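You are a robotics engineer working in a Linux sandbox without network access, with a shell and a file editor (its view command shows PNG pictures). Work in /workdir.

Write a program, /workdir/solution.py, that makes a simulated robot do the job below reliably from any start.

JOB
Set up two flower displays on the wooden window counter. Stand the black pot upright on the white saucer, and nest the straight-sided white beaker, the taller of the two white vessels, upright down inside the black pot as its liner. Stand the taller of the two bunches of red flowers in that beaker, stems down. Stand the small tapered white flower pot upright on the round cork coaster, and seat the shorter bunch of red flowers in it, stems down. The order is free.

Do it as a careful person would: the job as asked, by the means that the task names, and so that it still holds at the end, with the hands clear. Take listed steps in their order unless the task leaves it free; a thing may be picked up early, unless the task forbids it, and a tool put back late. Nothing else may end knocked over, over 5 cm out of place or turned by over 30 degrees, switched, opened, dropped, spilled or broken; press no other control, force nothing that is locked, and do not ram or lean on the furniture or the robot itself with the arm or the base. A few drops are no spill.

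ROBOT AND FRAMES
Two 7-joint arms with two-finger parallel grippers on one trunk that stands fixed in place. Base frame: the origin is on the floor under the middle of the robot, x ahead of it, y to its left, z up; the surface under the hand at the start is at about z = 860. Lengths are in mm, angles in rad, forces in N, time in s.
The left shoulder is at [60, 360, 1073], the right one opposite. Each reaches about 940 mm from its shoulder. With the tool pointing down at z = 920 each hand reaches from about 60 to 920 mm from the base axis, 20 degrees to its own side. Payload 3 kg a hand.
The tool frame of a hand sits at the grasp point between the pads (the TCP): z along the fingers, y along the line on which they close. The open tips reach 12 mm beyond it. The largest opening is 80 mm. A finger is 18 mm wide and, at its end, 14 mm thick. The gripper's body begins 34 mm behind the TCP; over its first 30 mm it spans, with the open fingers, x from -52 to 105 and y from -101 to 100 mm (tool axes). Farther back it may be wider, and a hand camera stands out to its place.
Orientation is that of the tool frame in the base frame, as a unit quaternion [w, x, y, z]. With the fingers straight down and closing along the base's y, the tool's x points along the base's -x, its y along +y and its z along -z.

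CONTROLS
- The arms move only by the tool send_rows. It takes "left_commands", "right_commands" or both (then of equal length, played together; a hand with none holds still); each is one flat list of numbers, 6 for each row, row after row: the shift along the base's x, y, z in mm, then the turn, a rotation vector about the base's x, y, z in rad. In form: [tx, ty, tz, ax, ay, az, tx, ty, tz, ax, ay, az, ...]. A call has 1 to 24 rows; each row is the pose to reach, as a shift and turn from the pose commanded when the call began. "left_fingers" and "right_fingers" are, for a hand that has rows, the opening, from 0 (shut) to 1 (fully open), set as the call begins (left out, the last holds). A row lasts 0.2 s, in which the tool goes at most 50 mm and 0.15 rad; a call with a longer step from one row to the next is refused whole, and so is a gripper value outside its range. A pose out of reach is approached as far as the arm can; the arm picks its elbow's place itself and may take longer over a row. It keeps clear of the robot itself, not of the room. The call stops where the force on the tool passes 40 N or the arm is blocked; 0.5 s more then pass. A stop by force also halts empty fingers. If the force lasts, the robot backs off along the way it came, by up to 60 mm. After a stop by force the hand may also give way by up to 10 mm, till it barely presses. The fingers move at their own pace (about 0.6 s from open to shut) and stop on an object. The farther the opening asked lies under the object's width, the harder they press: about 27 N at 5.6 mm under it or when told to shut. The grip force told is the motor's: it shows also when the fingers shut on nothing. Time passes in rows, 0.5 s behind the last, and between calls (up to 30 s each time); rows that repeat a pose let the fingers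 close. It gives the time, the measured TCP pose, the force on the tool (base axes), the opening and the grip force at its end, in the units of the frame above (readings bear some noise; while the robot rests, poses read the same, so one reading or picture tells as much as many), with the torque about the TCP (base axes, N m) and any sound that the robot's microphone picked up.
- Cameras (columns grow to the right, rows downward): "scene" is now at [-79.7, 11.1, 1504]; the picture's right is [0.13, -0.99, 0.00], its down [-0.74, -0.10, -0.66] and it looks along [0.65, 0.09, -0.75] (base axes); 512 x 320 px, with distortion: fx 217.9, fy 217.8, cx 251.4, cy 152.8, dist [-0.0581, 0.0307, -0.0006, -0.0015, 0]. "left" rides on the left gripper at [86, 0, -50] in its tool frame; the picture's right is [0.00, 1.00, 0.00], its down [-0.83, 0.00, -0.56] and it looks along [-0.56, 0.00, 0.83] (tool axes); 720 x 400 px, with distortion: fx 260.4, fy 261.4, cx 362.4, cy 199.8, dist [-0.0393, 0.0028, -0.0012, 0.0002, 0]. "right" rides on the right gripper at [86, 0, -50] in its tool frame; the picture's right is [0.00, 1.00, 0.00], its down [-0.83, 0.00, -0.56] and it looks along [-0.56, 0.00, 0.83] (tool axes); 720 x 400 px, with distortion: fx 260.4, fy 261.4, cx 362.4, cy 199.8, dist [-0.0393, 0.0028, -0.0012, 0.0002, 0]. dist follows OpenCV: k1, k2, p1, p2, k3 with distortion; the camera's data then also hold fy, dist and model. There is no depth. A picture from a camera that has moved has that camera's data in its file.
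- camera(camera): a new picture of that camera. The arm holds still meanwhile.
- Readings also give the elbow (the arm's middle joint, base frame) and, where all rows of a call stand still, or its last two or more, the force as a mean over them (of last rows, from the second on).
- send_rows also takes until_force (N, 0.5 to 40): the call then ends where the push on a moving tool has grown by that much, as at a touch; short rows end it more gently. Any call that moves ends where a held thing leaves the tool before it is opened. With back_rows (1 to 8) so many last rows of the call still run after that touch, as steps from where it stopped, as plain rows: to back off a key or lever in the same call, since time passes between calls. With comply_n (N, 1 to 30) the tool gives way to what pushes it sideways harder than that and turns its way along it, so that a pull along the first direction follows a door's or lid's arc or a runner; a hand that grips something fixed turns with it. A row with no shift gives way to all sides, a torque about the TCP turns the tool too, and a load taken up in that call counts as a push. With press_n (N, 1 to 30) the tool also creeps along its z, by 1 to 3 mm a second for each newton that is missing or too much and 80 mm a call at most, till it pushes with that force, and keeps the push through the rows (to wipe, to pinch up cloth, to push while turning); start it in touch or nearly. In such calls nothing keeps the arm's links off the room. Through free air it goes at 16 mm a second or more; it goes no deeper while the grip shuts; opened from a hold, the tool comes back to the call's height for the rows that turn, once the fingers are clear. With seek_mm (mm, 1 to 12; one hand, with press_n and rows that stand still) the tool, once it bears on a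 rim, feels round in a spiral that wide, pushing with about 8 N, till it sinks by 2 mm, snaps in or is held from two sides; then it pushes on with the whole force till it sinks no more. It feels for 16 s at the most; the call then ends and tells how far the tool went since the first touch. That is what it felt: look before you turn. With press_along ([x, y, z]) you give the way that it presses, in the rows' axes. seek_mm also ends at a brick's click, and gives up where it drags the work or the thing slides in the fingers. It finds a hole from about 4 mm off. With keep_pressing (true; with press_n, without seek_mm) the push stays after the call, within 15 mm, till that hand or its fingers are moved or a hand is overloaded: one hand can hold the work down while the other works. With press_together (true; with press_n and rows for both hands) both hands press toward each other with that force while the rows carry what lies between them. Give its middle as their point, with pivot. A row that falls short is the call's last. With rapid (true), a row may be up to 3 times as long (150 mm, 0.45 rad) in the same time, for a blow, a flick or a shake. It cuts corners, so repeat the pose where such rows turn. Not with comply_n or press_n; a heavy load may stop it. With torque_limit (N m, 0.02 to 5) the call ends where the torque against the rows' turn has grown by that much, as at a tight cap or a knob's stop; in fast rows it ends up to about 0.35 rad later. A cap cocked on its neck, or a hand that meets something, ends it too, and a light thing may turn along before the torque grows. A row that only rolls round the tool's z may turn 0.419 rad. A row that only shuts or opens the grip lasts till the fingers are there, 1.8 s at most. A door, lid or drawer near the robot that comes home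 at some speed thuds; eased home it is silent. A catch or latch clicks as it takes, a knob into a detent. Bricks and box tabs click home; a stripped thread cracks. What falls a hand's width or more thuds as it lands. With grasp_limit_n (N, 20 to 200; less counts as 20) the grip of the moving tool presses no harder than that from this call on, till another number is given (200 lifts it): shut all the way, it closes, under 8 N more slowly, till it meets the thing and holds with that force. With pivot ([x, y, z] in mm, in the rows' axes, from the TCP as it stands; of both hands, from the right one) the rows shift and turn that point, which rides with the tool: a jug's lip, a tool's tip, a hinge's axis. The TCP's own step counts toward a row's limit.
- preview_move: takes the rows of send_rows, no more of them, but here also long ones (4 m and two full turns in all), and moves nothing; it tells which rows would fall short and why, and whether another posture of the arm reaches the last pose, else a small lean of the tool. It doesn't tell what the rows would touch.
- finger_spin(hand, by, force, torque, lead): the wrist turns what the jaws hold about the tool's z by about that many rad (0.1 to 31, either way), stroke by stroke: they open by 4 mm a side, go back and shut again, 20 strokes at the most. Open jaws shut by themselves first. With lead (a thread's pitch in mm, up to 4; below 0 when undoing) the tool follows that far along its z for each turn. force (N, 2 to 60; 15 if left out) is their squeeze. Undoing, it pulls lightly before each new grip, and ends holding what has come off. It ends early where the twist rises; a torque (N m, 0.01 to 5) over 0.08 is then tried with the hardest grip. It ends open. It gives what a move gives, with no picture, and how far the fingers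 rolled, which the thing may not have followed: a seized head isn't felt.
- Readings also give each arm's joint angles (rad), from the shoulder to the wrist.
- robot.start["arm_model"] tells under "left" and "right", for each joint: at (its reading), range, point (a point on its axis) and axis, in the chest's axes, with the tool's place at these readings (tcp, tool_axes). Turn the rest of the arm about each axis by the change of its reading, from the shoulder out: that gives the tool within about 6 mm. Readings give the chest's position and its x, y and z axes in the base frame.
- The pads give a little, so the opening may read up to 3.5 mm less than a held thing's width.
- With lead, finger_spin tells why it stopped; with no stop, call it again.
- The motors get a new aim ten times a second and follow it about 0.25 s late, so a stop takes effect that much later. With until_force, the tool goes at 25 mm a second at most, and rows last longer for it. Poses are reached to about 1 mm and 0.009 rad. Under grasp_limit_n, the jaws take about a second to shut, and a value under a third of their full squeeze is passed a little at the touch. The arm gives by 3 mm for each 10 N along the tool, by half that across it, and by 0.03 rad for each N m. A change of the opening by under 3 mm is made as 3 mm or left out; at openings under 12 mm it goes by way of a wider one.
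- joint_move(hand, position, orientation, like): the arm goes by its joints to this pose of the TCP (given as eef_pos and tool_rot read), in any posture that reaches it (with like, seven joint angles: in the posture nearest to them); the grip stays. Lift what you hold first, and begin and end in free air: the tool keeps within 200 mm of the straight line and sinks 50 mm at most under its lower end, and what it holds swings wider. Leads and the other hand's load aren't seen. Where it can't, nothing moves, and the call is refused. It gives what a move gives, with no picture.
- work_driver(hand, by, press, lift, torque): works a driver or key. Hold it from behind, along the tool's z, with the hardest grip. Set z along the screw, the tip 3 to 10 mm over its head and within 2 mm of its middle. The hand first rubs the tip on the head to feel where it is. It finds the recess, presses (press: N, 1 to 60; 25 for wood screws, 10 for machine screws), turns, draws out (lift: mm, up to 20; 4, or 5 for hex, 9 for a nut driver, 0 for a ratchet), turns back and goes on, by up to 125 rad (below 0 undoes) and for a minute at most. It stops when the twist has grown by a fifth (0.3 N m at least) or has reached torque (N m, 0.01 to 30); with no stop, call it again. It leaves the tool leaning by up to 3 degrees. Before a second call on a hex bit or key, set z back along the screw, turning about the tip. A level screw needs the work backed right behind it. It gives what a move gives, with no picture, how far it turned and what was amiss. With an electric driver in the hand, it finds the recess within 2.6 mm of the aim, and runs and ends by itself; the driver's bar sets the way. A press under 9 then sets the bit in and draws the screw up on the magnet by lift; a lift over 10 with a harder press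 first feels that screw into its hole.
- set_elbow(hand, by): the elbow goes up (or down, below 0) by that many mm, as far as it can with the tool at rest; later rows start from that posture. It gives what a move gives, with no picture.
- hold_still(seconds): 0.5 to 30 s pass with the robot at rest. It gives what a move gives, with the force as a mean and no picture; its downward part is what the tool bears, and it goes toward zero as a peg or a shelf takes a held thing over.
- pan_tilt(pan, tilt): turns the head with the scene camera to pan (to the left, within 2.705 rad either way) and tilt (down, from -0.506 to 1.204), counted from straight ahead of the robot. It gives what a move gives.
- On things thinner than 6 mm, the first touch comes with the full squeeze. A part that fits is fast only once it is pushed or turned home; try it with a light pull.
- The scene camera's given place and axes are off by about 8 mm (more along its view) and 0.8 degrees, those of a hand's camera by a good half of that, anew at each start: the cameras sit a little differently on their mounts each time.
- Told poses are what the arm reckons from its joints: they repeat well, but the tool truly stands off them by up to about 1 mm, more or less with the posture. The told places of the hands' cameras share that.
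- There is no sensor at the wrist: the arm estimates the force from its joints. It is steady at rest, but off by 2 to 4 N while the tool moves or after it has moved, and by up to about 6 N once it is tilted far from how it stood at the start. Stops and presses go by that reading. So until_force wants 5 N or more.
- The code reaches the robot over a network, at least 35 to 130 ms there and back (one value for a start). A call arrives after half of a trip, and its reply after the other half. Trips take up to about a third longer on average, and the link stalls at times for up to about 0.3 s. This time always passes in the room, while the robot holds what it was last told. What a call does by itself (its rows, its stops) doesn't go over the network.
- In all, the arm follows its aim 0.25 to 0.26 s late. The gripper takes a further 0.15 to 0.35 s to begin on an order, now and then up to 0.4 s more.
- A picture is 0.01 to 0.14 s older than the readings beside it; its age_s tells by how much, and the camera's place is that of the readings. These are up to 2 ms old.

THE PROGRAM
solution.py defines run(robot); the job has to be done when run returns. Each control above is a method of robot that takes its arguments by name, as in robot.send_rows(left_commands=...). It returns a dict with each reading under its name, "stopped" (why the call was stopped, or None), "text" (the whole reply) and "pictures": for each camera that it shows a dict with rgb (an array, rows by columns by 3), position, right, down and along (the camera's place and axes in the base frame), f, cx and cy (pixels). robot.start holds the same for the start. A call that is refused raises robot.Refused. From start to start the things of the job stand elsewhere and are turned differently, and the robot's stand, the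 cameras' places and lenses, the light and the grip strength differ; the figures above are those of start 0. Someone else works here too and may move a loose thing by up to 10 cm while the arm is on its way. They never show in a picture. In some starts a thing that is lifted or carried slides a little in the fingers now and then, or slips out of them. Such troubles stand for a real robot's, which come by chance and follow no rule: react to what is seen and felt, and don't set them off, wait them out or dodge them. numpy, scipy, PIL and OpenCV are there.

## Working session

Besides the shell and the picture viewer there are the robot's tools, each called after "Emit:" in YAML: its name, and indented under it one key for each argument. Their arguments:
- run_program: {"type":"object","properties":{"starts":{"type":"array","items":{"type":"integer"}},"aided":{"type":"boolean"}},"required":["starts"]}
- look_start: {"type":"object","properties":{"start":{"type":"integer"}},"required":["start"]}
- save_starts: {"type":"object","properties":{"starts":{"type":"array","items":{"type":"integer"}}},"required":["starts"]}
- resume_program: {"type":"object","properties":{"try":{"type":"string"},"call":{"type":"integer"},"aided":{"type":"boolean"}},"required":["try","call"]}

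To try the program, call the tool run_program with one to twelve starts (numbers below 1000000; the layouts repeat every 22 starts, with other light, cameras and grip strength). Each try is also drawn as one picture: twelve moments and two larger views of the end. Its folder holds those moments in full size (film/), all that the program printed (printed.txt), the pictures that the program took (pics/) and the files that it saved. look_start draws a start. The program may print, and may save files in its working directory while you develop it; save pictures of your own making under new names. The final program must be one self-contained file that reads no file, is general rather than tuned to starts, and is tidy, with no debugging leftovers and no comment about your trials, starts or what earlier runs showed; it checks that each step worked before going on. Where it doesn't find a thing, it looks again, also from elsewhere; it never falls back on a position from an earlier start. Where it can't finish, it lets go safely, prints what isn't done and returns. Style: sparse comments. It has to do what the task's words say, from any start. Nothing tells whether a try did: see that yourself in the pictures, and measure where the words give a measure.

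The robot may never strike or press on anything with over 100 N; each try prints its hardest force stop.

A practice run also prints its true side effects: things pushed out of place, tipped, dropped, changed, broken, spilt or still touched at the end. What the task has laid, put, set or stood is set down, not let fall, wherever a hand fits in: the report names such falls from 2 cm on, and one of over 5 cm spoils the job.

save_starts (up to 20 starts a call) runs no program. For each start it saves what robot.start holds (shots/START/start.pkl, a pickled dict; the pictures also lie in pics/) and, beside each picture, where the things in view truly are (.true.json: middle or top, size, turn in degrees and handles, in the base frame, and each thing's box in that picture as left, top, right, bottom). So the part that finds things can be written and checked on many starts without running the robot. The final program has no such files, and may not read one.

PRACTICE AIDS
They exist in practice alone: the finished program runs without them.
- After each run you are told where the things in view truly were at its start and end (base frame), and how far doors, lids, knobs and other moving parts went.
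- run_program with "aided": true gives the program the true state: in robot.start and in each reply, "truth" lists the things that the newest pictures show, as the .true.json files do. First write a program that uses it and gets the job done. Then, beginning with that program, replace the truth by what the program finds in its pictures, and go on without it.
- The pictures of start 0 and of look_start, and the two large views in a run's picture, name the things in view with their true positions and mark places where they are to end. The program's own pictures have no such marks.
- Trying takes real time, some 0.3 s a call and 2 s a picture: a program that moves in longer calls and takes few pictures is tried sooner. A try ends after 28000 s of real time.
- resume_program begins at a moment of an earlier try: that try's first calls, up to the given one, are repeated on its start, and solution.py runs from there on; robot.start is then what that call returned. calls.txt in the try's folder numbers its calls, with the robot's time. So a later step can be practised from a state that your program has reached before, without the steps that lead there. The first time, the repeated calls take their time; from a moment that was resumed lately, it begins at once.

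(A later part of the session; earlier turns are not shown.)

```bash
cd /workdir && sed -n 880,1552p solution.py
```

```text
        by_thing = np.c_[slope, np.cross(points - thing.pos, slope)]
        by_camera = -np.c_[slope @ view.given, np.cross(points - view.eye, slope) @ view.given]
        noise = np.hypot(0.5, part.fuzz * scale)
        rows.append(np.c_[offset / noise, weight, by_thing / noise[:, None], by_camera / noise[:, None]])
    return np.concatenate(rows) if rows else np.zeros((0, 14))


def fit(freedom, views, world, reaches, cameras=()):
    """Moves things, and the mounts of these cameras, till the outlines lie on the edges in the views.

    `freedom` gives for each thing the covariance of the shift and turn that it may take.
    """
    unknowns = [*freedom, *cameras]
    slot = {item: slice(6 * i, 6 * i + 6) for i, item in enumerate(unknowns)}
    stiffness = block_diag(*[np.linalg.inv(c) for c in freedom.values()], *[np.diag(c.sigma ** -2) for c in cameras])
    moved = np.concatenate([np.zeros(6)] * len(freedom) + [camera.error for camera in cameras])
    depth_maps = {(view, thing): view.depth_map([t for t in world if t is not thing])
                  for view in views for thing in freedom}
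    for reach in reaches:
        found = []
        for (view, thing), depth_map in depth_maps.items():
            rows = edge_rows(view, thing, depth_map, reach)
            slopes = np.zeros((len(rows), len(moved)))
            slopes[:, slot[thing]] = rows[:, 2:8]
            if view.camera in slot:
                slopes[:, slot[view.camera]] = rows[:, 8:]
            found.append(np.c_[rows[:, :2], slopes])
        found = np.concatenate(found)
        offset, weight, slopes = found[:, 0], found[:, 1], found[:, 2:]
        change = np.zeros(len(moved))
        for spread in (reach, reach / 2, 1.5, 1.5):
            pull = slopes.T * 0.2 * weight / (1 + ((offset - slopes @ change) / max(spread, 1.5)) ** 2)
            change = np.linalg.solve(pull @ slopes + stiffness, pull @ offset - stiffness @ moved)
        moved += change
        for thing in freedom:
            thing.pos = thing.pos + change[slot[thing]][:3]
            thing.rot = from_rotvec(change[slot[thing]][3:]) @ thing.rot
        for camera in cameras:
            camera.error = moved[slot[camera]].copy()
        for view in views:
            view.aim()


def freedom(shifts, turns, axes=np.eye(3), lever=np.zeros(3)):
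    """The covariance of a thing's pose that may shift along and turn about these axes, `lever` from their origin."""
    frame = block_diag(axes, axes)
    frame[:3, 3:] = np.cross(axes.T, lever).T
    return frame @ np.diag(np.square([*shifts, *turns])) @ frame.T


def resting_freedom(thing):
    yaw = 1e-3 if thing.round else 0.25
    if thing.lean > 0.6:
        return freedom((15, 15, 1.5), (0.04, 0.04, 0.3))
    if thing.pos[2] < TABLE + 2 or thing.round:
        return freedom((20, 20, 0.05), (1e-3, 1e-3, yaw))
    return freedom((2, 2, 1), (0.1, 0.1, yaw))


def resting_poses(thing, spots, lying):
    """The ways in which the thing could rest on the counter with its main part over these spots, or on its host."""
    if lying:
        tilts = spin(0, np.linspace(1.15, 1.6, 46))
        low = (thing.points() @ inverse(tilts))[..., 2].min(1)
        best = (tilts[:, 2, 2] * thing.height / 2 - low).argmin()
        rot = spin(2, np.arange(20) * TURN / 20) @ tilts[best]
        offset = -rot[:, :, 2] * [1, 1, 0] * thing.parts[-1].rings[[0, -1], 0].mean() - low[best] * Z
    else:
        rot = spin(2, [0.0] if thing.round else np.arange(4) * TURN / 8)
        offset = np.zeros((len(rot), 3))
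    pos, rots = (spots[:, None] + offset).reshape(-1, 3), np.tile(rot, (len(spots), 1, 1))
    if not lying and thing.host and thing.host.pos is not None:
        if not thing.round:
            leans = from_rotvec(np.r_[[0 * Z], 0.17 * level(np.arange(8) * TURN / 8)])
            rot = (leans[:, None] @ rot).reshape(-1, 3, 3)
        pos, rots = np.r_[pos, np.tile(thing.goal, (len(rot), 1))], np.r_[rots, rot]
    return pos, rots


class Eyes:
    CLEAR, FAINT, VISIBLE = 0.62, 0.42, 0.12

    def __init__(self, hands, planner):
        self.hands, self.planner = hands, planner
        self.cameras = {"scene": Camera(6, 0.01), "left": Camera(3, 0.006), "right": Camera(3, 0.006)}
        self.slack = 8.0

    def view(self, name):
        picture = self.hands.call("camera", camera=name)["pictures"][name]
        balls = zip(*(self.hands.balls(arm) for arm in self.planner.arms))
        return View(self.cameras[name], picture, [np.concatenate(both) for both in balls])

    def shows(self, thing, views):
        depth_maps = [view.depth_map(self.planner.known([thing])) for view in views]
        like, weight = likeness(thing, thing.pos[None], thing.rot[None], views, depth_maps, self.slack)
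        return like[0], weight[0]

    def lacks(self, thing, views, least_weight=0.3):
        """Whether the thing is plainly not where it is thought to be."""
        like, weight = self.shows(thing, views)
        return like < 0.2 and weight > least_weight

    def tell_ends(self, thing, views):
        """Tells a lying beaker's ends apart: its foot is lit best at the top, its mouth at the bottom."""
        disc = np.concatenate([radius * level(np.arange(12) * TURN / 12) for radius in (10, 19)]) @ thing.rot.T
        axis, reversed_by = thing.rot[:, 2], 0
        for view, side in product(views, (1, -1)):
            end = thing.middle + side * axis * thing.height / 2
            facing = unit(view.eye - end) @ axis
            uv, depth = view.project(end + disc[None])
            if side * facing > 0.2 and view.in_sight(uv, depth, view.depth_map(self.planner.known([thing]))).all():
                reversed_by += facing * sample(view.log_rgb, uv, 0)[0, :, 1] @ disc[:, 2]
        if reversed_by > 0:
            thing.pos, thing.rot = thing.pos + axis * thing.height, thing.rot @ spin(0, np.pi)

    def settle(self, thing, views):
        """Fits the thing as it would rest and, if that shows badly, as it might hang on something."""
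        for _ in range(2):
            fit({thing: resting_freedom(thing)}, views, self.planner.known(), (9, 6, 4, 3))
            if not self.planner.rest(thing):
                break
        if thing.name == "beaker" and thing.lean > 1.2:
            self.tell_ends(thing, views)
        shown, pose = self.shows(thing, views), (thing.pos, thing.rot)
        if 0.2 < shown[0] < self.CLEAR and thing.host and len(views) > 1:
            fit({thing: freedom((10, 10, 10), (0.3, 0.3, 0.3))}, views, self.planner.known(), (12, 9, 6, 4, 3))
            loose = self.shows(thing, views)
            if loose[0] > max(self.CLEAR, shown[0] + 0.2) and thing.surface()[:, 2].min() > TABLE - 3:
                return loose
            thing.pos, thing.rot = pose
        return shown

    def search(self, thing, views, spots, may_lie=True, least=FAINT):
        """Looks for the thing at these spots and on its host; tells whether it was found."""
        others = self.planner.known([thing])
        depth_maps = [view.depth_map(others) for view in views]
        part, best = thing.parts[-1], (least, thing.pos, thing.rot)
        for lying in (False, True)[:1 + bool(may_lie and thing.host)]:
            height = thing.radius * 0.8 if lying else part.rings[[0, -1], 0].mean()
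            rings = thing.radius * np.array([0.5, 1.6])[:, None, None] * level(np.arange(6) * TURN / 6)
            probes = spots[:, None, None] + height * Z + rings
            colour = np.array([view.measure(part.colour, view.project(probes)[0])[..., 0].mean(2) for view in views])
            blob = (colour[..., 0] * (1.2 - colour[..., 1])).sum(0)
            for other in others:
                if other.host and thing.host:
                    blob *= other.distance(spots + height * Z) > 0.7 * thing.radius
            order = np.argsort(-blob)[:250 if lying else 900]
            pos, rot = resting_poses(thing, spots[order[blob[order] > 0.03]], lying)
            if not len(pos):
                continue
            slack = max(5, self.slack)
            like, weight = in_batches(lambda *poses: likeness(thing, *poses, views, depth_maps, slack), pos, rot)
            worth = like * weight / (weight + 0.3)
            for _ in range(3):
                i = worth.argmax()
                if worth[i] < 0.2:
                    break
                thing.pos, thing.rot = pos[i], rot[i]
                like, weight = self.settle(thing, views)
                doubt = 0.1 * len(views)
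                score = min(1, weight / 0.3) * (like * weight + 0.3 * doubt) / (weight + doubt) - 0.06 * lying
                if score > best[0] and not self.planner.clashes(thing):
                    best = score, thing.pos, thing.rot
                worth[(norm(pos - pos[i]) < 18) & (rot[:, :, 2] @ rot[i, :, 2] > 0.9)] = 0
        score, thing.pos, thing.rot = best
        return score > least

    def locate(self, thing, views):
        """Updates the thing's pose: True if it is seen at or near its place, None if that is hidden, else False."""
        pose, nearby = (thing.pos, thing.rot), grid(*thing.middle[:2], 176, 8)
        like, weight = self.settle(thing, views)
        least = self.FAINT if norm(thing.pos - pose[0]) < 5 else self.CLEAR
        if like > least and weight > self.VISIBLE and not self.planner.clashes(thing):
            if like < self.CLEAR:
                self.search(thing, views, nearby, least=like + 0.2)
            return True
        thing.pos, thing.rot = pose
        return self.search(thing, views, nearby) if weight > self.VISIBLE else None

    def find(self, thing, views):
        """Searches the whole counter unless the thing is hidden or shows well at its place; False if it is lost."""
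        seen = thing.pos is not None and self.locate(thing, views)
        like = self.shows(thing, views)[0] if seen else 0
        if seen is None or like > 0.75:
            return True
        return self.search(thing, views, WORKSPACE, least=max(self.FAINT, like + 0.15)) or seen

    def glance(self, views):
        """Follows things that are plainly gone from their places; tells whether there were any."""
        gone = False
        for thing in self.planner.known([self.hands.held]):
            if self.lacks(thing, views, 0.5):
                before = thing.middle
                gone |= self.search(thing, views, grid(*before[:2], 176, 8)) and norm(thing.middle - before) > 12
        return gone

    def refit_held(self, views):
        """The held thing can shift and turn only between the pads."""
        thing, (pos, rot) = self.hands.held, self.hands.tool(self.hands.holder)
        free = freedom((4, 1.2, 4), (0.025, 0.1, 0.025), rot, thing.pos - pos)
        fit({thing: free}, views, self.planner.known(), (12, 9, 6, 4, 3, 3))
        self.hands.hold(self.hands.holder, thing)

    def find_all(self, views):
        """Finds the things afresh, and with them the true mounts of the cameras."""
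        things = self.planner.things
        for thing in things:
            thing.pos = None
        for thing in sorted(things, key=lambda thing: -thing.radius if thing.round else 1 / thing.radius):
            self.search(thing, views, WORKSPACE, may_lie=False)
        for _ in range(2 if self.planner.known() else 0):
            known = self.planner.known()
            fit({thing: resting_freedom(thing) for thing in known}, views, known, (14, 9, 6, 4, 3, 3),
                list(self.cameras.values()))
            self.sort_vessels(views)

    def sort_vessels(self, views):
        """Tells the two white vessels apart by which way round their shapes fit better."""
        pair = [thing for thing in self.planner.known() if thing.host and thing.parts[0].colour == "white"]
        if len(pair) == 2:
            tried = []
            for places in ([t.pos for t in pair], [t.pos for t in pair[::-1]]):
                pair[0].pos, pair[1].pos = places
                fit({thing: resting_freedom(thing) for thing in pair}, views, self.planner.known(), (9, 6, 4, 3))
                tried.append((sum(likeness(t, t.pos[None], t.rot[None], views, [v.robot_depth for v in views], 0)[0][0]
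                                  for t in pair), [t.pos for t in pair]))
            pair[0].pos, pair[1].pos = max(tried, key=lambda way: way[0])[1]


# ---------------------------------------------------------------- moving

class Hands:
    """The robot's controls, with the readings, the commanded poses and the held thing kept up to date."""

    def __init__(self, robot, planner):
        self.robot, self.planner = robot, planner
        self.state = dict(robot.start)
        self.aim = {arm: self.tool(arm) for arm in planner.arms}
        self.held, self.holder, self.in_hand = None, None, None

    def call(self, control, **args):
        try:
            reply = getattr(self.robot, control)(**args)
        except self.robot.Refused as refusal:
            raise Refusal(f"{control} was refused: {refusal}") from None
        self.state.update(reply)
        if self.held:
            pos, rot = self.tool(self.holder)
            self.held.pos, self.held.rot = pos + rot @ self.in_hand[0], rot @ self.in_hand[1]
        return reply

    def joints(self, arm):
        return np.array(self.state[arm.side + "_joint angles"], float)

    def opening(self, arm):
        return self.state[arm.side + "_gripper_width"]

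    def tool(self, arm):
        return tool_pose(self.state, arm.side)

    def balls(self, arm):
        centres, radii = arm.balls(self.joints(arm), self.opening(arm))
        return centres[0], radii

    def hold(self, arm, thing):
        pos, rot = self.tool(arm)
        self.held, self.holder, self.in_hand = thing, arm, ((thing.pos - pos) @ rot, rot.T @ thing.rot)

    def fingers(self, arm, opening):
        """A stop by force halts the fingers; they are told again once the hand has given way."""
        order = {arm.side + "_commands": [0.0] * 6, arm.side + "_fingers": opening / 80}
        for _ in range(3):
            if not self.call("send_rows", **order)["stopped"]:
                return
            self.aim[arm] = self.tool(arm)
        raise Failed("the fingers are blocked")

    def line(self, arm, pos, rot=None, step=12.0, force=None):
        """Move the tool straight to the pose; returns why it stopped on the way, or None."""
        start, start_rot = self.aim[arm]
        rot = start_rot if rot is None else rot
        move = np.r_[pos - start, to_rotvec(rot @ start_rot.T)]
        count = int(max(norm(move[:3]) / step, norm(move[3:]) / 0.07)) + 1
        guard = {"until_force": force} if force else {}
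        for done in range(0, count, 24):
            rows = np.arange(1, min(24, count - done) + 1)[:, None] * move / count
            stopped = self.call("send_rows", **{arm.side + "_commands": rows.ravel().tolist()}, **guard)["stopped"]
            if stopped:
                self.aim[arm] = self.tool(arm)
                return stopped
        self.aim[arm] = (pos, rot)
        if norm(self.tool(arm)[0] - pos) > 6:
< truncated lines 293-363 >
...    if self.hands.opening(arm) < 75:
            self.hands.fingers(arm, 80)
        return True

    def overlook(self, arm, point, views, distances):
        """Adds a view down on the point from this hand's camera, unlike the views so far, if the arm can get there."""
        def dislike(sight, right):
            return sum(3 * np.exp(-norm(sight[:, -1] - view.eye) / 150)
                       + 1.5 * (view.camera is camera) * np.maximum(0, right @ view.axes[:, 0]) ** 3 for view in views)

        camera, other = self.eyes.cameras[arm.side], self.planner.other[arm]
        self.park(other)
        self.planner.avoid(other, [PARKED])
        postures = self.planner.viewpoints(arm, point, self.hands.joints(arm), (1.0, 0.8, 1.25), distances, dislike)
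        if self.post_camera(arm, postures):
            views.append(self.eyes.view(arm.side))

    def survey(self):
        eyes, planner = self.eyes, self.planner
        eyes.slack = 8.0
        views = [eyes.view(name) for name in eyes.cameras]
        for arm in self.arms:
            self.park(arm)
        for pan in (None, 0.5, -0.5, 0.0):
            if pan is not None:
                self.hands.call("pan_tilt", pan=pan, tilt=0.75)
            views.append(eyes.view("scene"))
            eyes.find_all(views)
            if len(planner.known()) == len(self.things) and not pan:
                break
        places = [thing.pos for thing in planner.known()] or [np.array([550, 0, TABLE])]
        planner.widen_fence(places, 175)
        for arm in self.arms:
            for _ in range(4):
                self.overlook(arm, np.mean(places, 0) + 30 * Z, views, (440, 380, 500))
        eyes.slack = 4.0
        eyes.find_all(views)
        eyes.slack = 1.5
        if len(planner.known()) < 3:
            raise Failed("the things weren't found")
        planner.widen_fence([thing.pos for thing in planner.known()], 175)
        planner.counter = np.array([thing.pos[:2] for thing in planner.known()])

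    def review(self, point):
        """Looks at everything anew, most closely round the point; what isn't found counts as lost."""
        near, far = sorted(self.arms, key=lambda arm: norm(arm.shoulder - point))
        views, missing = [], []
        for count, arm in enumerate((near, near, far, far, near)):
            self.overlook(arm, point + 30 * Z, views, (340, 420) if count < 2 else (420, 500))
            if count == 1:
                views.append(self.eyes.view("scene"))
            if count > 0:
                missing = self.check_all(views)
                if not missing:
                    break
        for thing in missing:
            thing.pos = None
        self.planner.widen_fence([thing.middle for thing in self.planner.known()] or [point], 100)

    def check_all(self, views):
        """Updates the things' poses and returns those that aren't found. A bunch in place vouches for what it hides."""
        vouched = set()
        for thing in self.planner.known()[::-1]:
            like, weight = self.eyes.shows(thing, views)
            if thing.seated and (thing in vouched or not thing.round and like > Eyes.CLEAR and weight > Eyes.VISIBLE):
                vouched.add(thing.host)
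        return [thing for thing in self.things if thing not in vouched and not self.eyes.find(thing, views)]

    def check_grip(self, stopped=None):
        plan = self.plan
        if not plan.grip.width[0] < self.hands.opening(plan.arm) < plan.grip.width[1]:
            raise Failed(f"the {plan.thing.name} isn't in the hand")
        if stopped:
            raise Failed(stopped)

    def take(self):
        plan, hands, eyes = self.plan, self.hands, self.eyes
        arm, grip, thing = plan.arm, plan.grip, plan.thing
        planned_pos, planned_rot = thing.pos + thing.rot @ grip.pos, thing.rot
        lift = np.diff(arm.tool(plan.lift[[0, -1]])[0], axis=0)[0]
        self.planner.failed_grasps.append((arm, planned_pos, planned_rot @ grip.rot))
        self.park(self.planner.other[arm])
        hands.fingers(arm, grip.free)
        hands.go(arm, plan.approach[0])
        for look in range(5):
            before = thing.middle
            views = [eyes.view(arm.side)]
            if not eyes.locate(thing, views):
                views.append(eyes.view("scene"))
                if not eyes.locate(thing, views):
                    raise Failed(f"the {thing.name} isn't seen at its place")
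            rot = grip.frame(thing.rot, planned_rot)
            pos = thing.pos + rot @ grip.pos
            if eyes.glance(views) or norm(pos - planned_pos) > 12 or norm(to_rotvec(rot @ planned_rot.T)) > 0.3:
                raise Failed("things have moved")
            if not hands.reaches(arm, rot @ grip.rot, pos, pos + 0.9 * lift):
                raise Failed(f"the {thing.name} needs another grasp")
            if look > 0 and norm(thing.middle - before) < 2:
                break
            stopped = hands.line(arm, pos + rot @ grip.back, rot @ grip.rot, step=5, force=15)
            if stopped:
                raise Failed(stopped)
        else:
            raise Failed(f"the {thing.name} doesn't keep still")

        stopped = hands.line(arm, pos, rot @ grip.rot, step=4, force=9)
        if norm(hands.tool(arm)[0] - pos) > 5 or eyes.lacks(thing, [eyes.view(arm.side)]):
            hands.shift(arm, rot @ grip.back, step=6)
            raise Failed(stopped or f"the {thing.name} isn't between the fingers")
        hands.fingers(arm, grip.tight)
        hands.hold(arm, thing)
        self.check_grip()
        self.check_grip(hands.shift(arm, lift, step=8))
        before, views = thing.middle, [eyes.view(arm.side)]
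        eyes.refit_held(views)
        loose = norm(thing.middle - before) > 9 or eyes.lacks(thing, views)
        if loose and len(self.planner.failed_grasps) < 8:
            hands.shift(arm, -lift, step=4, force=7)
            self.let_go()
            raise Failed(f"the {thing.name} isn't held firmly")
        self.planner.failed_grasps.pop()

    def post_watcher(self):
        """Sets the free hand's camera to watch the set-down along the line on which the fingers close."""
        plan, planner = self.plan, self.planner
        arm, watcher = plan.arm, planner.other[plan.arm]
        centres, radii = arm.rough_balls(plan.descent[0])
        body = norm(centres[0] - arm.tool(plan.descent[0])[0]) > 50
        closing = arm.tool(plan.descent[0])[1][0, :, 1]

        def dislike(sight, right):
            gap = (norm(sight[:, :, None] - centres[0, body]) - radii[body]).min((1, 2))
            return (np.maximum(0, 12 - gap) / 8) ** 2 + 3 * (right @ closing) ** 2

        planner.avoid(arm, [plan.descent[0], plan.descent[-1], plan.retreat[-1]])
        point = (plan.goal + 3 * plan.thing.pos) / 4
        postures = planner.viewpoints(watcher, point, self.hands.joints(watcher), (0.5, 0.35, 0.7),
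                                      (230, 290, 360, 440), dislike)
        if not self.post_camera(watcher, postures):
            self.park(watcher)
        return watcher.side

    def replan_set_down(self, to_host):
        """Plans the set-down anew for the thing as it now sits in the hand: on its host, else on the counter."""
        plan, planner = self.plan, self.planner
        arm, thing = plan.arm, plan.thing
        self.park(planner.other[arm])
        planner.avoid(planner.other[arm], [PARKED])
        pos, rot = self.hands.tool(arm)
        grip = replace(plan.grip, pos=(pos - thing.pos) @ thing.rot, rot=thing.rot.T @ rot)
        goals = [(thing.host, thing.goal)] if to_host else []
        for host, goal in goals + [(None, spot) for spot in planner.free_spots(thing)]:
            drop = planner.set_down(arm, thing, grip, goal, self.hands.joints(arm))
            if drop:
                self.plan = Plan(thing, host, arm, grip, plan.approach, plan.lift, *drop)
                return
        raise Failed(f"there is no way to set the {thing.name} down")

    def locate_host(self, views):
        """Updates the goal. A host that is sunk in another hardly shows, so it is taken to move with that one."""
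        host = self.plan.host
        outer = host.host if host.sunk else host
        before, offset = outer.pos, host.pos - outer.pos
        seen = self.eyes.locate(outer, views)
        sight = unit((outer.pos - views[-1].eye) * [1, 1, 0])
        depth = (outer.pos - before) @ sight
        if abs(depth) < 8 and self.eyes.shows(outer, views[:1])[1] < Eyes.VISIBLE:
            outer.pos = outer.pos - depth * sight  # the watcher's low view alone tells depth badly
        host.pos = outer.pos + offset
        if seen is False or not host.done:
            raise Failed(f"the {host.name} isn't at its place")
        self.plan.goal = self.plan.thing.goal

    def line_up(self, cameras, aside):
        """Holds the thing upright over its goal, `aside` along the closing line; False if that takes a new plan."""
        plan, hands, eyes = self.plan, self.hands, self.eyes
        arm, thing = plan.arm, plan.thing
        hover, hover_rot = (a[0] for a in arm.tool(plan.descent[0]))
        for look in range(4):
            views = [eyes.view(name) for name in cameras]
            self.check_grip()
            eyes.glance(views)
            if plan.host:
                self.locate_host(views)
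            eyes.refit_held(views)
            pos, rot = hands.tool(arm)
            goal = plan.goal + aside * rot[:, 1] * [1, 1, 0]
            tilt = to_rotvec(swing(thing.rot[:, 2], Z)) * (thing.lean > 0.025)
            for left in (0, 0.05, 0.1, 0.14):
                turn = from_rotvec(unit(tilt) * max(0, norm(tilt) - left))
                low = goal + turn @ (pos - thing.pos)
                high = np.r_[low[:2], max(hover[2], low[2] + 15)]
                if hands.reaches(arm, turn @ rot, high, low + plan.short * Z):
                    break
            else:
                return False
            if norm(high - hover) > 18 or norm(to_rotvec(turn @ rot @ hover_rot.T)) > 0.2:
                return False
            settled = look > 0 and norm((goal - thing.pos)[:2]) < 2.5
            self.check_grip(hands.line(arm, hands.aim[arm][0] + high - pos, turn @ hands.aim[arm][1], step=6))
            if settled:
                break
        return True

    def lower(self):
        """Lowers the held thing till it touches; False if it does so too early, and then it is raised again."""
        plan, hands = self.plan, self.hands
        arm, thing = plan.arm, plan.thing
        top, short = hands.aim[arm][0], plan.short
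        if not hands.shift(arm, (plan.goal[2] + short + 14 - thing.pos[2]) * Z, step=3, force=8):
            hands.shift(arm, -(short + 20) * Z, step=2, force=6)
        self.check_grip()
        if thing.pos[2] - plan.goal[2] > short + 7:
            self.check_grip(hands.line(arm, top, step=6))
            return False
        if short:
            hands.shift(arm, 2 * Z)
        return True

    def let_go(self):
        plan, hands = self.plan, self.hands
        hands.held = None
        hands.fingers(plan.arm, plan.grip.free)
        hands.shift(plan.arm, hands.aim[plan.arm][1] @ plan.grip.rot.T @ plan.grip.back, step=5, force=15)

    def put(self):
        cameras, misses = None, 0
        for attempt in range(8):
            if cameras is None:
                self.hands.go(self.plan.arm, self.plan.descent[0])
                self.check_grip()
                cameras = [self.plan.arm.side, self.post_watcher()]
            lined_up = self.line_up(cameras, (0, 4, -4)[misses % 3])
            if lined_up and self.lower():
                break
            misses += lined_up
            if not lined_up or misses % 3 == 0:
                self.replan_set_down(self.plan.host and attempt < 4 and misses < 3)
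                cameras = None
        else:
            raise Failed(f"the {self.plan.thing.name} couldn't be set down")
        plan, thing = self.plan, self.plan.thing
        self.let_go()
        thing.pos, thing.rot = np.r_[thing.pos[:2], plan.goal[2]], swing(thing.rot[:, 2], Z) @ thing.rot
        seen = self.eyes.locate(thing, [self.eyes.view(name) for name in cameras])
        if not seen or (plan.host and not thing.seated):
            raise Failed(f"the {thing.name} isn't seen standing in its place")

    def free_hand(self):
        """After a failure: sets down what is still held, and draws the hand up and away."""
        plan, hands, thing = self.plan, self.hands, self.hands.held
        if not thing:
            return
        if plan.grip.width[0] < hands.opening(plan.arm) < plan.grip.width[1]:
            try:
                self.replan_set_down(False)
                hands.go(plan.arm, self.plan.descent[0])
            except Failed as failure:
                print("Setting it down where it is:", failure)
            hands.shift(plan.arm, (TABLE - 6 - thing.pos[2]) * Z, step=3, force=7)
        self.let_go()
        thing.pos, thing.rot = np.r_[thing.pos[:2], TABLE], swing(thing.rot[:, 2], Z) @ thing.rot
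        self.planner.rest(thing)
        if self.planner.clashes(thing):
            thing.pos = None

    def work(self):
        doubt, idle = None, 0
        for _ in range(30):
            try:
                if self.planner.counter is None:
                    self.survey()
                self.free_hand()
                if doubt is not None:
                    self.review(doubt)
                    doubt = None
                self.plan = self.planner.next_carry()
                if self.plan:
                    idle, doubt = 0, self.plan.thing.pos
                    self.take()
                    self.put()
                    doubt = None
                    continue
                undone = [thing.pos[:2] for thing in self.planner.known() if not thing.done]
                self.review(np.r_[undone[idle % len(undone)] if undone else self.planner.counter.mean(0), TABLE])
                self.planner.failed_grasps.clear()
                idle += 1
                if idle > 2 or all(thing.done for thing in self.things):
                    return
            except Failed as failure:
                print("Looking again:", failure)
                if self.plan and self.plan.thing.pos is not None:
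                    doubt = np.r_[self.plan.thing.middle[:2], TABLE]

    def finish(self):
        for action in (self.free_hand, *(lambda arm=arm: self.park(arm) for arm in self.arms)):
            try:
                action()
            except Failed as failure:
                print("While clearing the hands:", failure)
        undone = [f"{thing.name} on the {thing.host.name}" for thing in self.things if thing.host and not thing.done]
        print("Not done: " + "; ".join(undone) if undone else "Both flower displays are set up.")


def run(robot):
    job = Job(robot)
    try:
        job.work()
    except Exception as error:
        print("Giving up:", repr(error))
    job.finish()
```

```bash
cd /workdir && python - <<'E'
from PIL import Image
d='runs/034_start1017/pics/'
names=['063_left','066_left','093_left','097_left','124_left','127_left']
im=Image.new('RGB',(1440,1200))
for i,n in enumerate(names):
    im.paste(Image.open(d+n+'.png'),((i%2)*720,(i//2)*400))
im.save('dev/v1017.png')
E
cat dev/spy.py; sed -n 40,92p runs/034_start1017/calls.txt
```

```text
# ---- development harness: logs estimates against the truth
import sys,pickle,time as _time; sys.path.insert(0,'/workdir/dev')
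import base as _base
_run=run
def run(robot):
    NM={'pot':'black pot','small':'small pot','tall':'tall bunch','short':'short bunch'}
    sys.stdout=open('log.txt','w',buffering=1)
    np.set_printoptions(precision=1,suppress=True,linewidth=170)
    if 'arm_model' not in robot.start or len(robot.start.get('pictures',{}))<3:
        robot.start['pictures']={c:robot.camera(camera=c)['pictures'][c] for c in('scene','left','right')}
        robot.start.setdefault('arm_model',pickle.load(open('/workdir/shots/0/start.pkl','rb'))['arm_model'])
    TR={}; J=[None]; rec=[]; t00=_time.time()
    def truth(r,c=''):
        for n,t in _base.things(r.get('truth') or []).items():
            n=NM.get(n,n); held=J[0] and J[0].hands.held
            if n in TR and not(held and held.name==n) and norm(np.subtract(t['centre'],TR[n]['centre']))>11:
                print('   !!MOVED',n,TR[n]['centre'],t['centre'],'tilt',t['tilt'],c,r.get('clock'))
            TR[n]=t
    truth(robot.start)
    def err(t):
        if t.pos is None: return 'none'
        if t.name not in TR: return str(t.middle)
        T=TR[t.name]; s='%s lean %.0f/%.0f'%(t.middle-T['centre'],np.degrees(t.lean),T['tilt'])
        if not t.round and t.lean<.5: s+=' yaw %.0f'%((np.degrees(np.arctan2(t.rot[1,0],t.rot[0,0]))-T['yaw']+90)%180-90)
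        return s
    def wrap(cls,name,after):
        f=getattr(cls,name)
        def g(self,*a,**k):
            t0=_time.time(); r=f(self,*a,**k); after(self,r,_time.time()-t0,*a,**k); return r
        setattr(cls,name,g)
    wrap(Job,'__init__',lambda s,r,dt,*a:J.__setitem__(0,s))
    def called(s,r,dt,c,**k):
        truth(r,c)
        if r.get('stopped') and 'as much as was asked' not in r['stopped']: print('   !!STOP',c,r['stopped'][:140])
        if 'hook' in globals(): hook(J[0],c,k,r)
    wrap(Hands,'call',called)
    wrap(Hands,'line',lambda s,r,dt,arm,pos,*a,**k:r and print('      stop',r[:60],'left',pos-s.tool(arm)[0],'F',s.state[arm.side+'_wrist_force']) if norm(pos-s.tool(arm)[0])>17 or (r and 'asked' not in r) else 0)
    wrap(Planner,'route',lambda s,r,dt,*a:(r is None or dt>2.5) and print('      !route',a[0].side,r and len(r),a[-1],'%.0fs'%dt))
    def inhand():
        h=J[0].hands; p,r=h.tool(h.holder); return 'inhand %s'%((np.array(TR[h.held.name]['centre'])-p)@r) if h.held.name in TR else ''
    def viewed(s,v,dt,name,picture=None):
        p=dict(v.picture); p['rgb']=cv2.imencode('.png',p['rgb'])[1]; h=s.hands
        rec.append(dict(name=name,pic=p,truth=dict(TR),state={k:x for k,x in h.state.items() if k not in('pictures','truth')},held=h.held and h.held.name,
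            est={t.name:(t.pos,t.rot) for t in s.planner.things},cams={n:c.error for n,c in s.cameras.items()}))
        v.index=len(rec)-1
    wrap(Eyes,'view',viewed)
    idx=lambda views:[v.index for v in views]
    wrap(Eyes,'find_all',lambda s,r,dt,views:print('find_all %d views %.0fs'%(len(views),dt),*['\n     %-11s %s %s'%(t.name,err(t),t.pos is not None and '%.2f(%.1f)'%s.shows(t,views)) for t in s.planner.things],'\n    ',[c.error*[1,1,1,57,57,57] for c in s.cameras.values()]))
    wrap(Eyes,'locate',lambda s,r,dt,t,views:print('    locate',t.name,r,err(t),'%.2f(%.1f)'%s.shows(t,views),idx(views)))
    wrap(Eyes,'search',lambda s,r,dt,t,views,spots,may_lie=True,least=0:may_lie and print('    !search',t.name,r if not least else 'kept' if not r else 'BEATEN',err(t),len(spots),'%.0fs'%dt,idx(views)))
    wrap(Eyes,'refit_held',lambda s,r,dt,views:print('    held',s.hands.held.name,err(s.hands.held),*['%.2f(%.1f)'%s.shows(s.hands.held,[v]) for v in views],idx(views),inhand()))
    wrap(Planner,'next_carry',lambda s,p,dt:print('PLAN',p and '%s -> %s %s cost %.1f lean %.0f'%(p.thing.name,p.host.name if p.host else p.goal,p.arm.side,p.cost,np.degrees(np.arccos(-p.grip.rot[2,2]))),'%.0fs'%dt,'clock',J[0].hands.state['clock']))
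    wrap(Job,'take',lambda s,r,dt:print('    taken w',s.hands.opening(s.plan.arm),err(s.plan.thing),inhand()))
    wrap(Job,'lower',lambda s,r,dt:print('    lowered',r,'above %.1f'%(s.plan.thing.pos[2]-s.plan.goal[2]),err(s.plan.thing)))
    wrap(Job,'replan_set_down',lambda s,r,dt,*a:print('    !replanned',s.plan.goal))
    wrap(Job,'review',lambda s,r,dt,*a:print('  reviewed %.0fs'%dt))
    _call=Hands.call
    def call(s,c,**k):
        try: return _call(s,c,**k)
        except Failed as e:
            print('   !!REFUSED',e,k,[s.joints(a).round(3).tolist() for a in s.planner.arms],s.held and s.held.name); raise
    Hands.call=call
    try: _run(robot)
    finally:
        print('END real %.0fs'%(_time.time()-t00),{n:(t['centre'],t['tilt']) for n,t in TR.items()})
        pickle.dump(rec,open('rec.pkl','wb'))
40 58.8 s camera
41 72.1 s joint_move
42 73.8 s joint_move
43 75.6 s joint_move
44 76.3 s send_rows
45 78.8 s joint_move
46 80.9 s joint_move
47 80.9 s camera
48 81.9 s send_rows
49 82.0 s camera
50 86.6 s send_rows
51 86.7 s camera
52 88.4 s send_rows
53 90.1 s send_rows
54 90.2 s camera
55 93.2 s send_rows
56 94.4 s send_rows
57 98.2 s send_rows
58 100.0 s joint_move
59 102.5 s joint_move
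60 104.4 s joint_move
61 104.5 s camera
62 106.9 s joint_move
63 108.5 s joint_move
64 110.1 s joint_move
65 110.1 s camera
66 110.2 s camera
67 114.2 s joint_move
68 116.0 s joint_move
69 117.6 s send_rows
70 119.4 s joint_move
71 121.1 s joint_move
72 121.2 s camera
73 122.4 s send_rows
74 122.4 s camera
75 126.9 s send_rows
76 126.9 s camera
77 128.6 s send_rows
78 130.4 s send_rows
79 130.5 s camera
80 133.2 s send_rows
81 134.6 s send_rows
82 138.3 s send_rows
83 140.0 s joint_move
84 141.7 s joint_move
85 143.5 s joint_move
86 143.6 s camera
87 145.3 s joint_move
88 147.0 s joint_move
89 148.6 s joint_move
90 148.7 s camera
91 148.8 s camera
92 152.9 s joint_move
```

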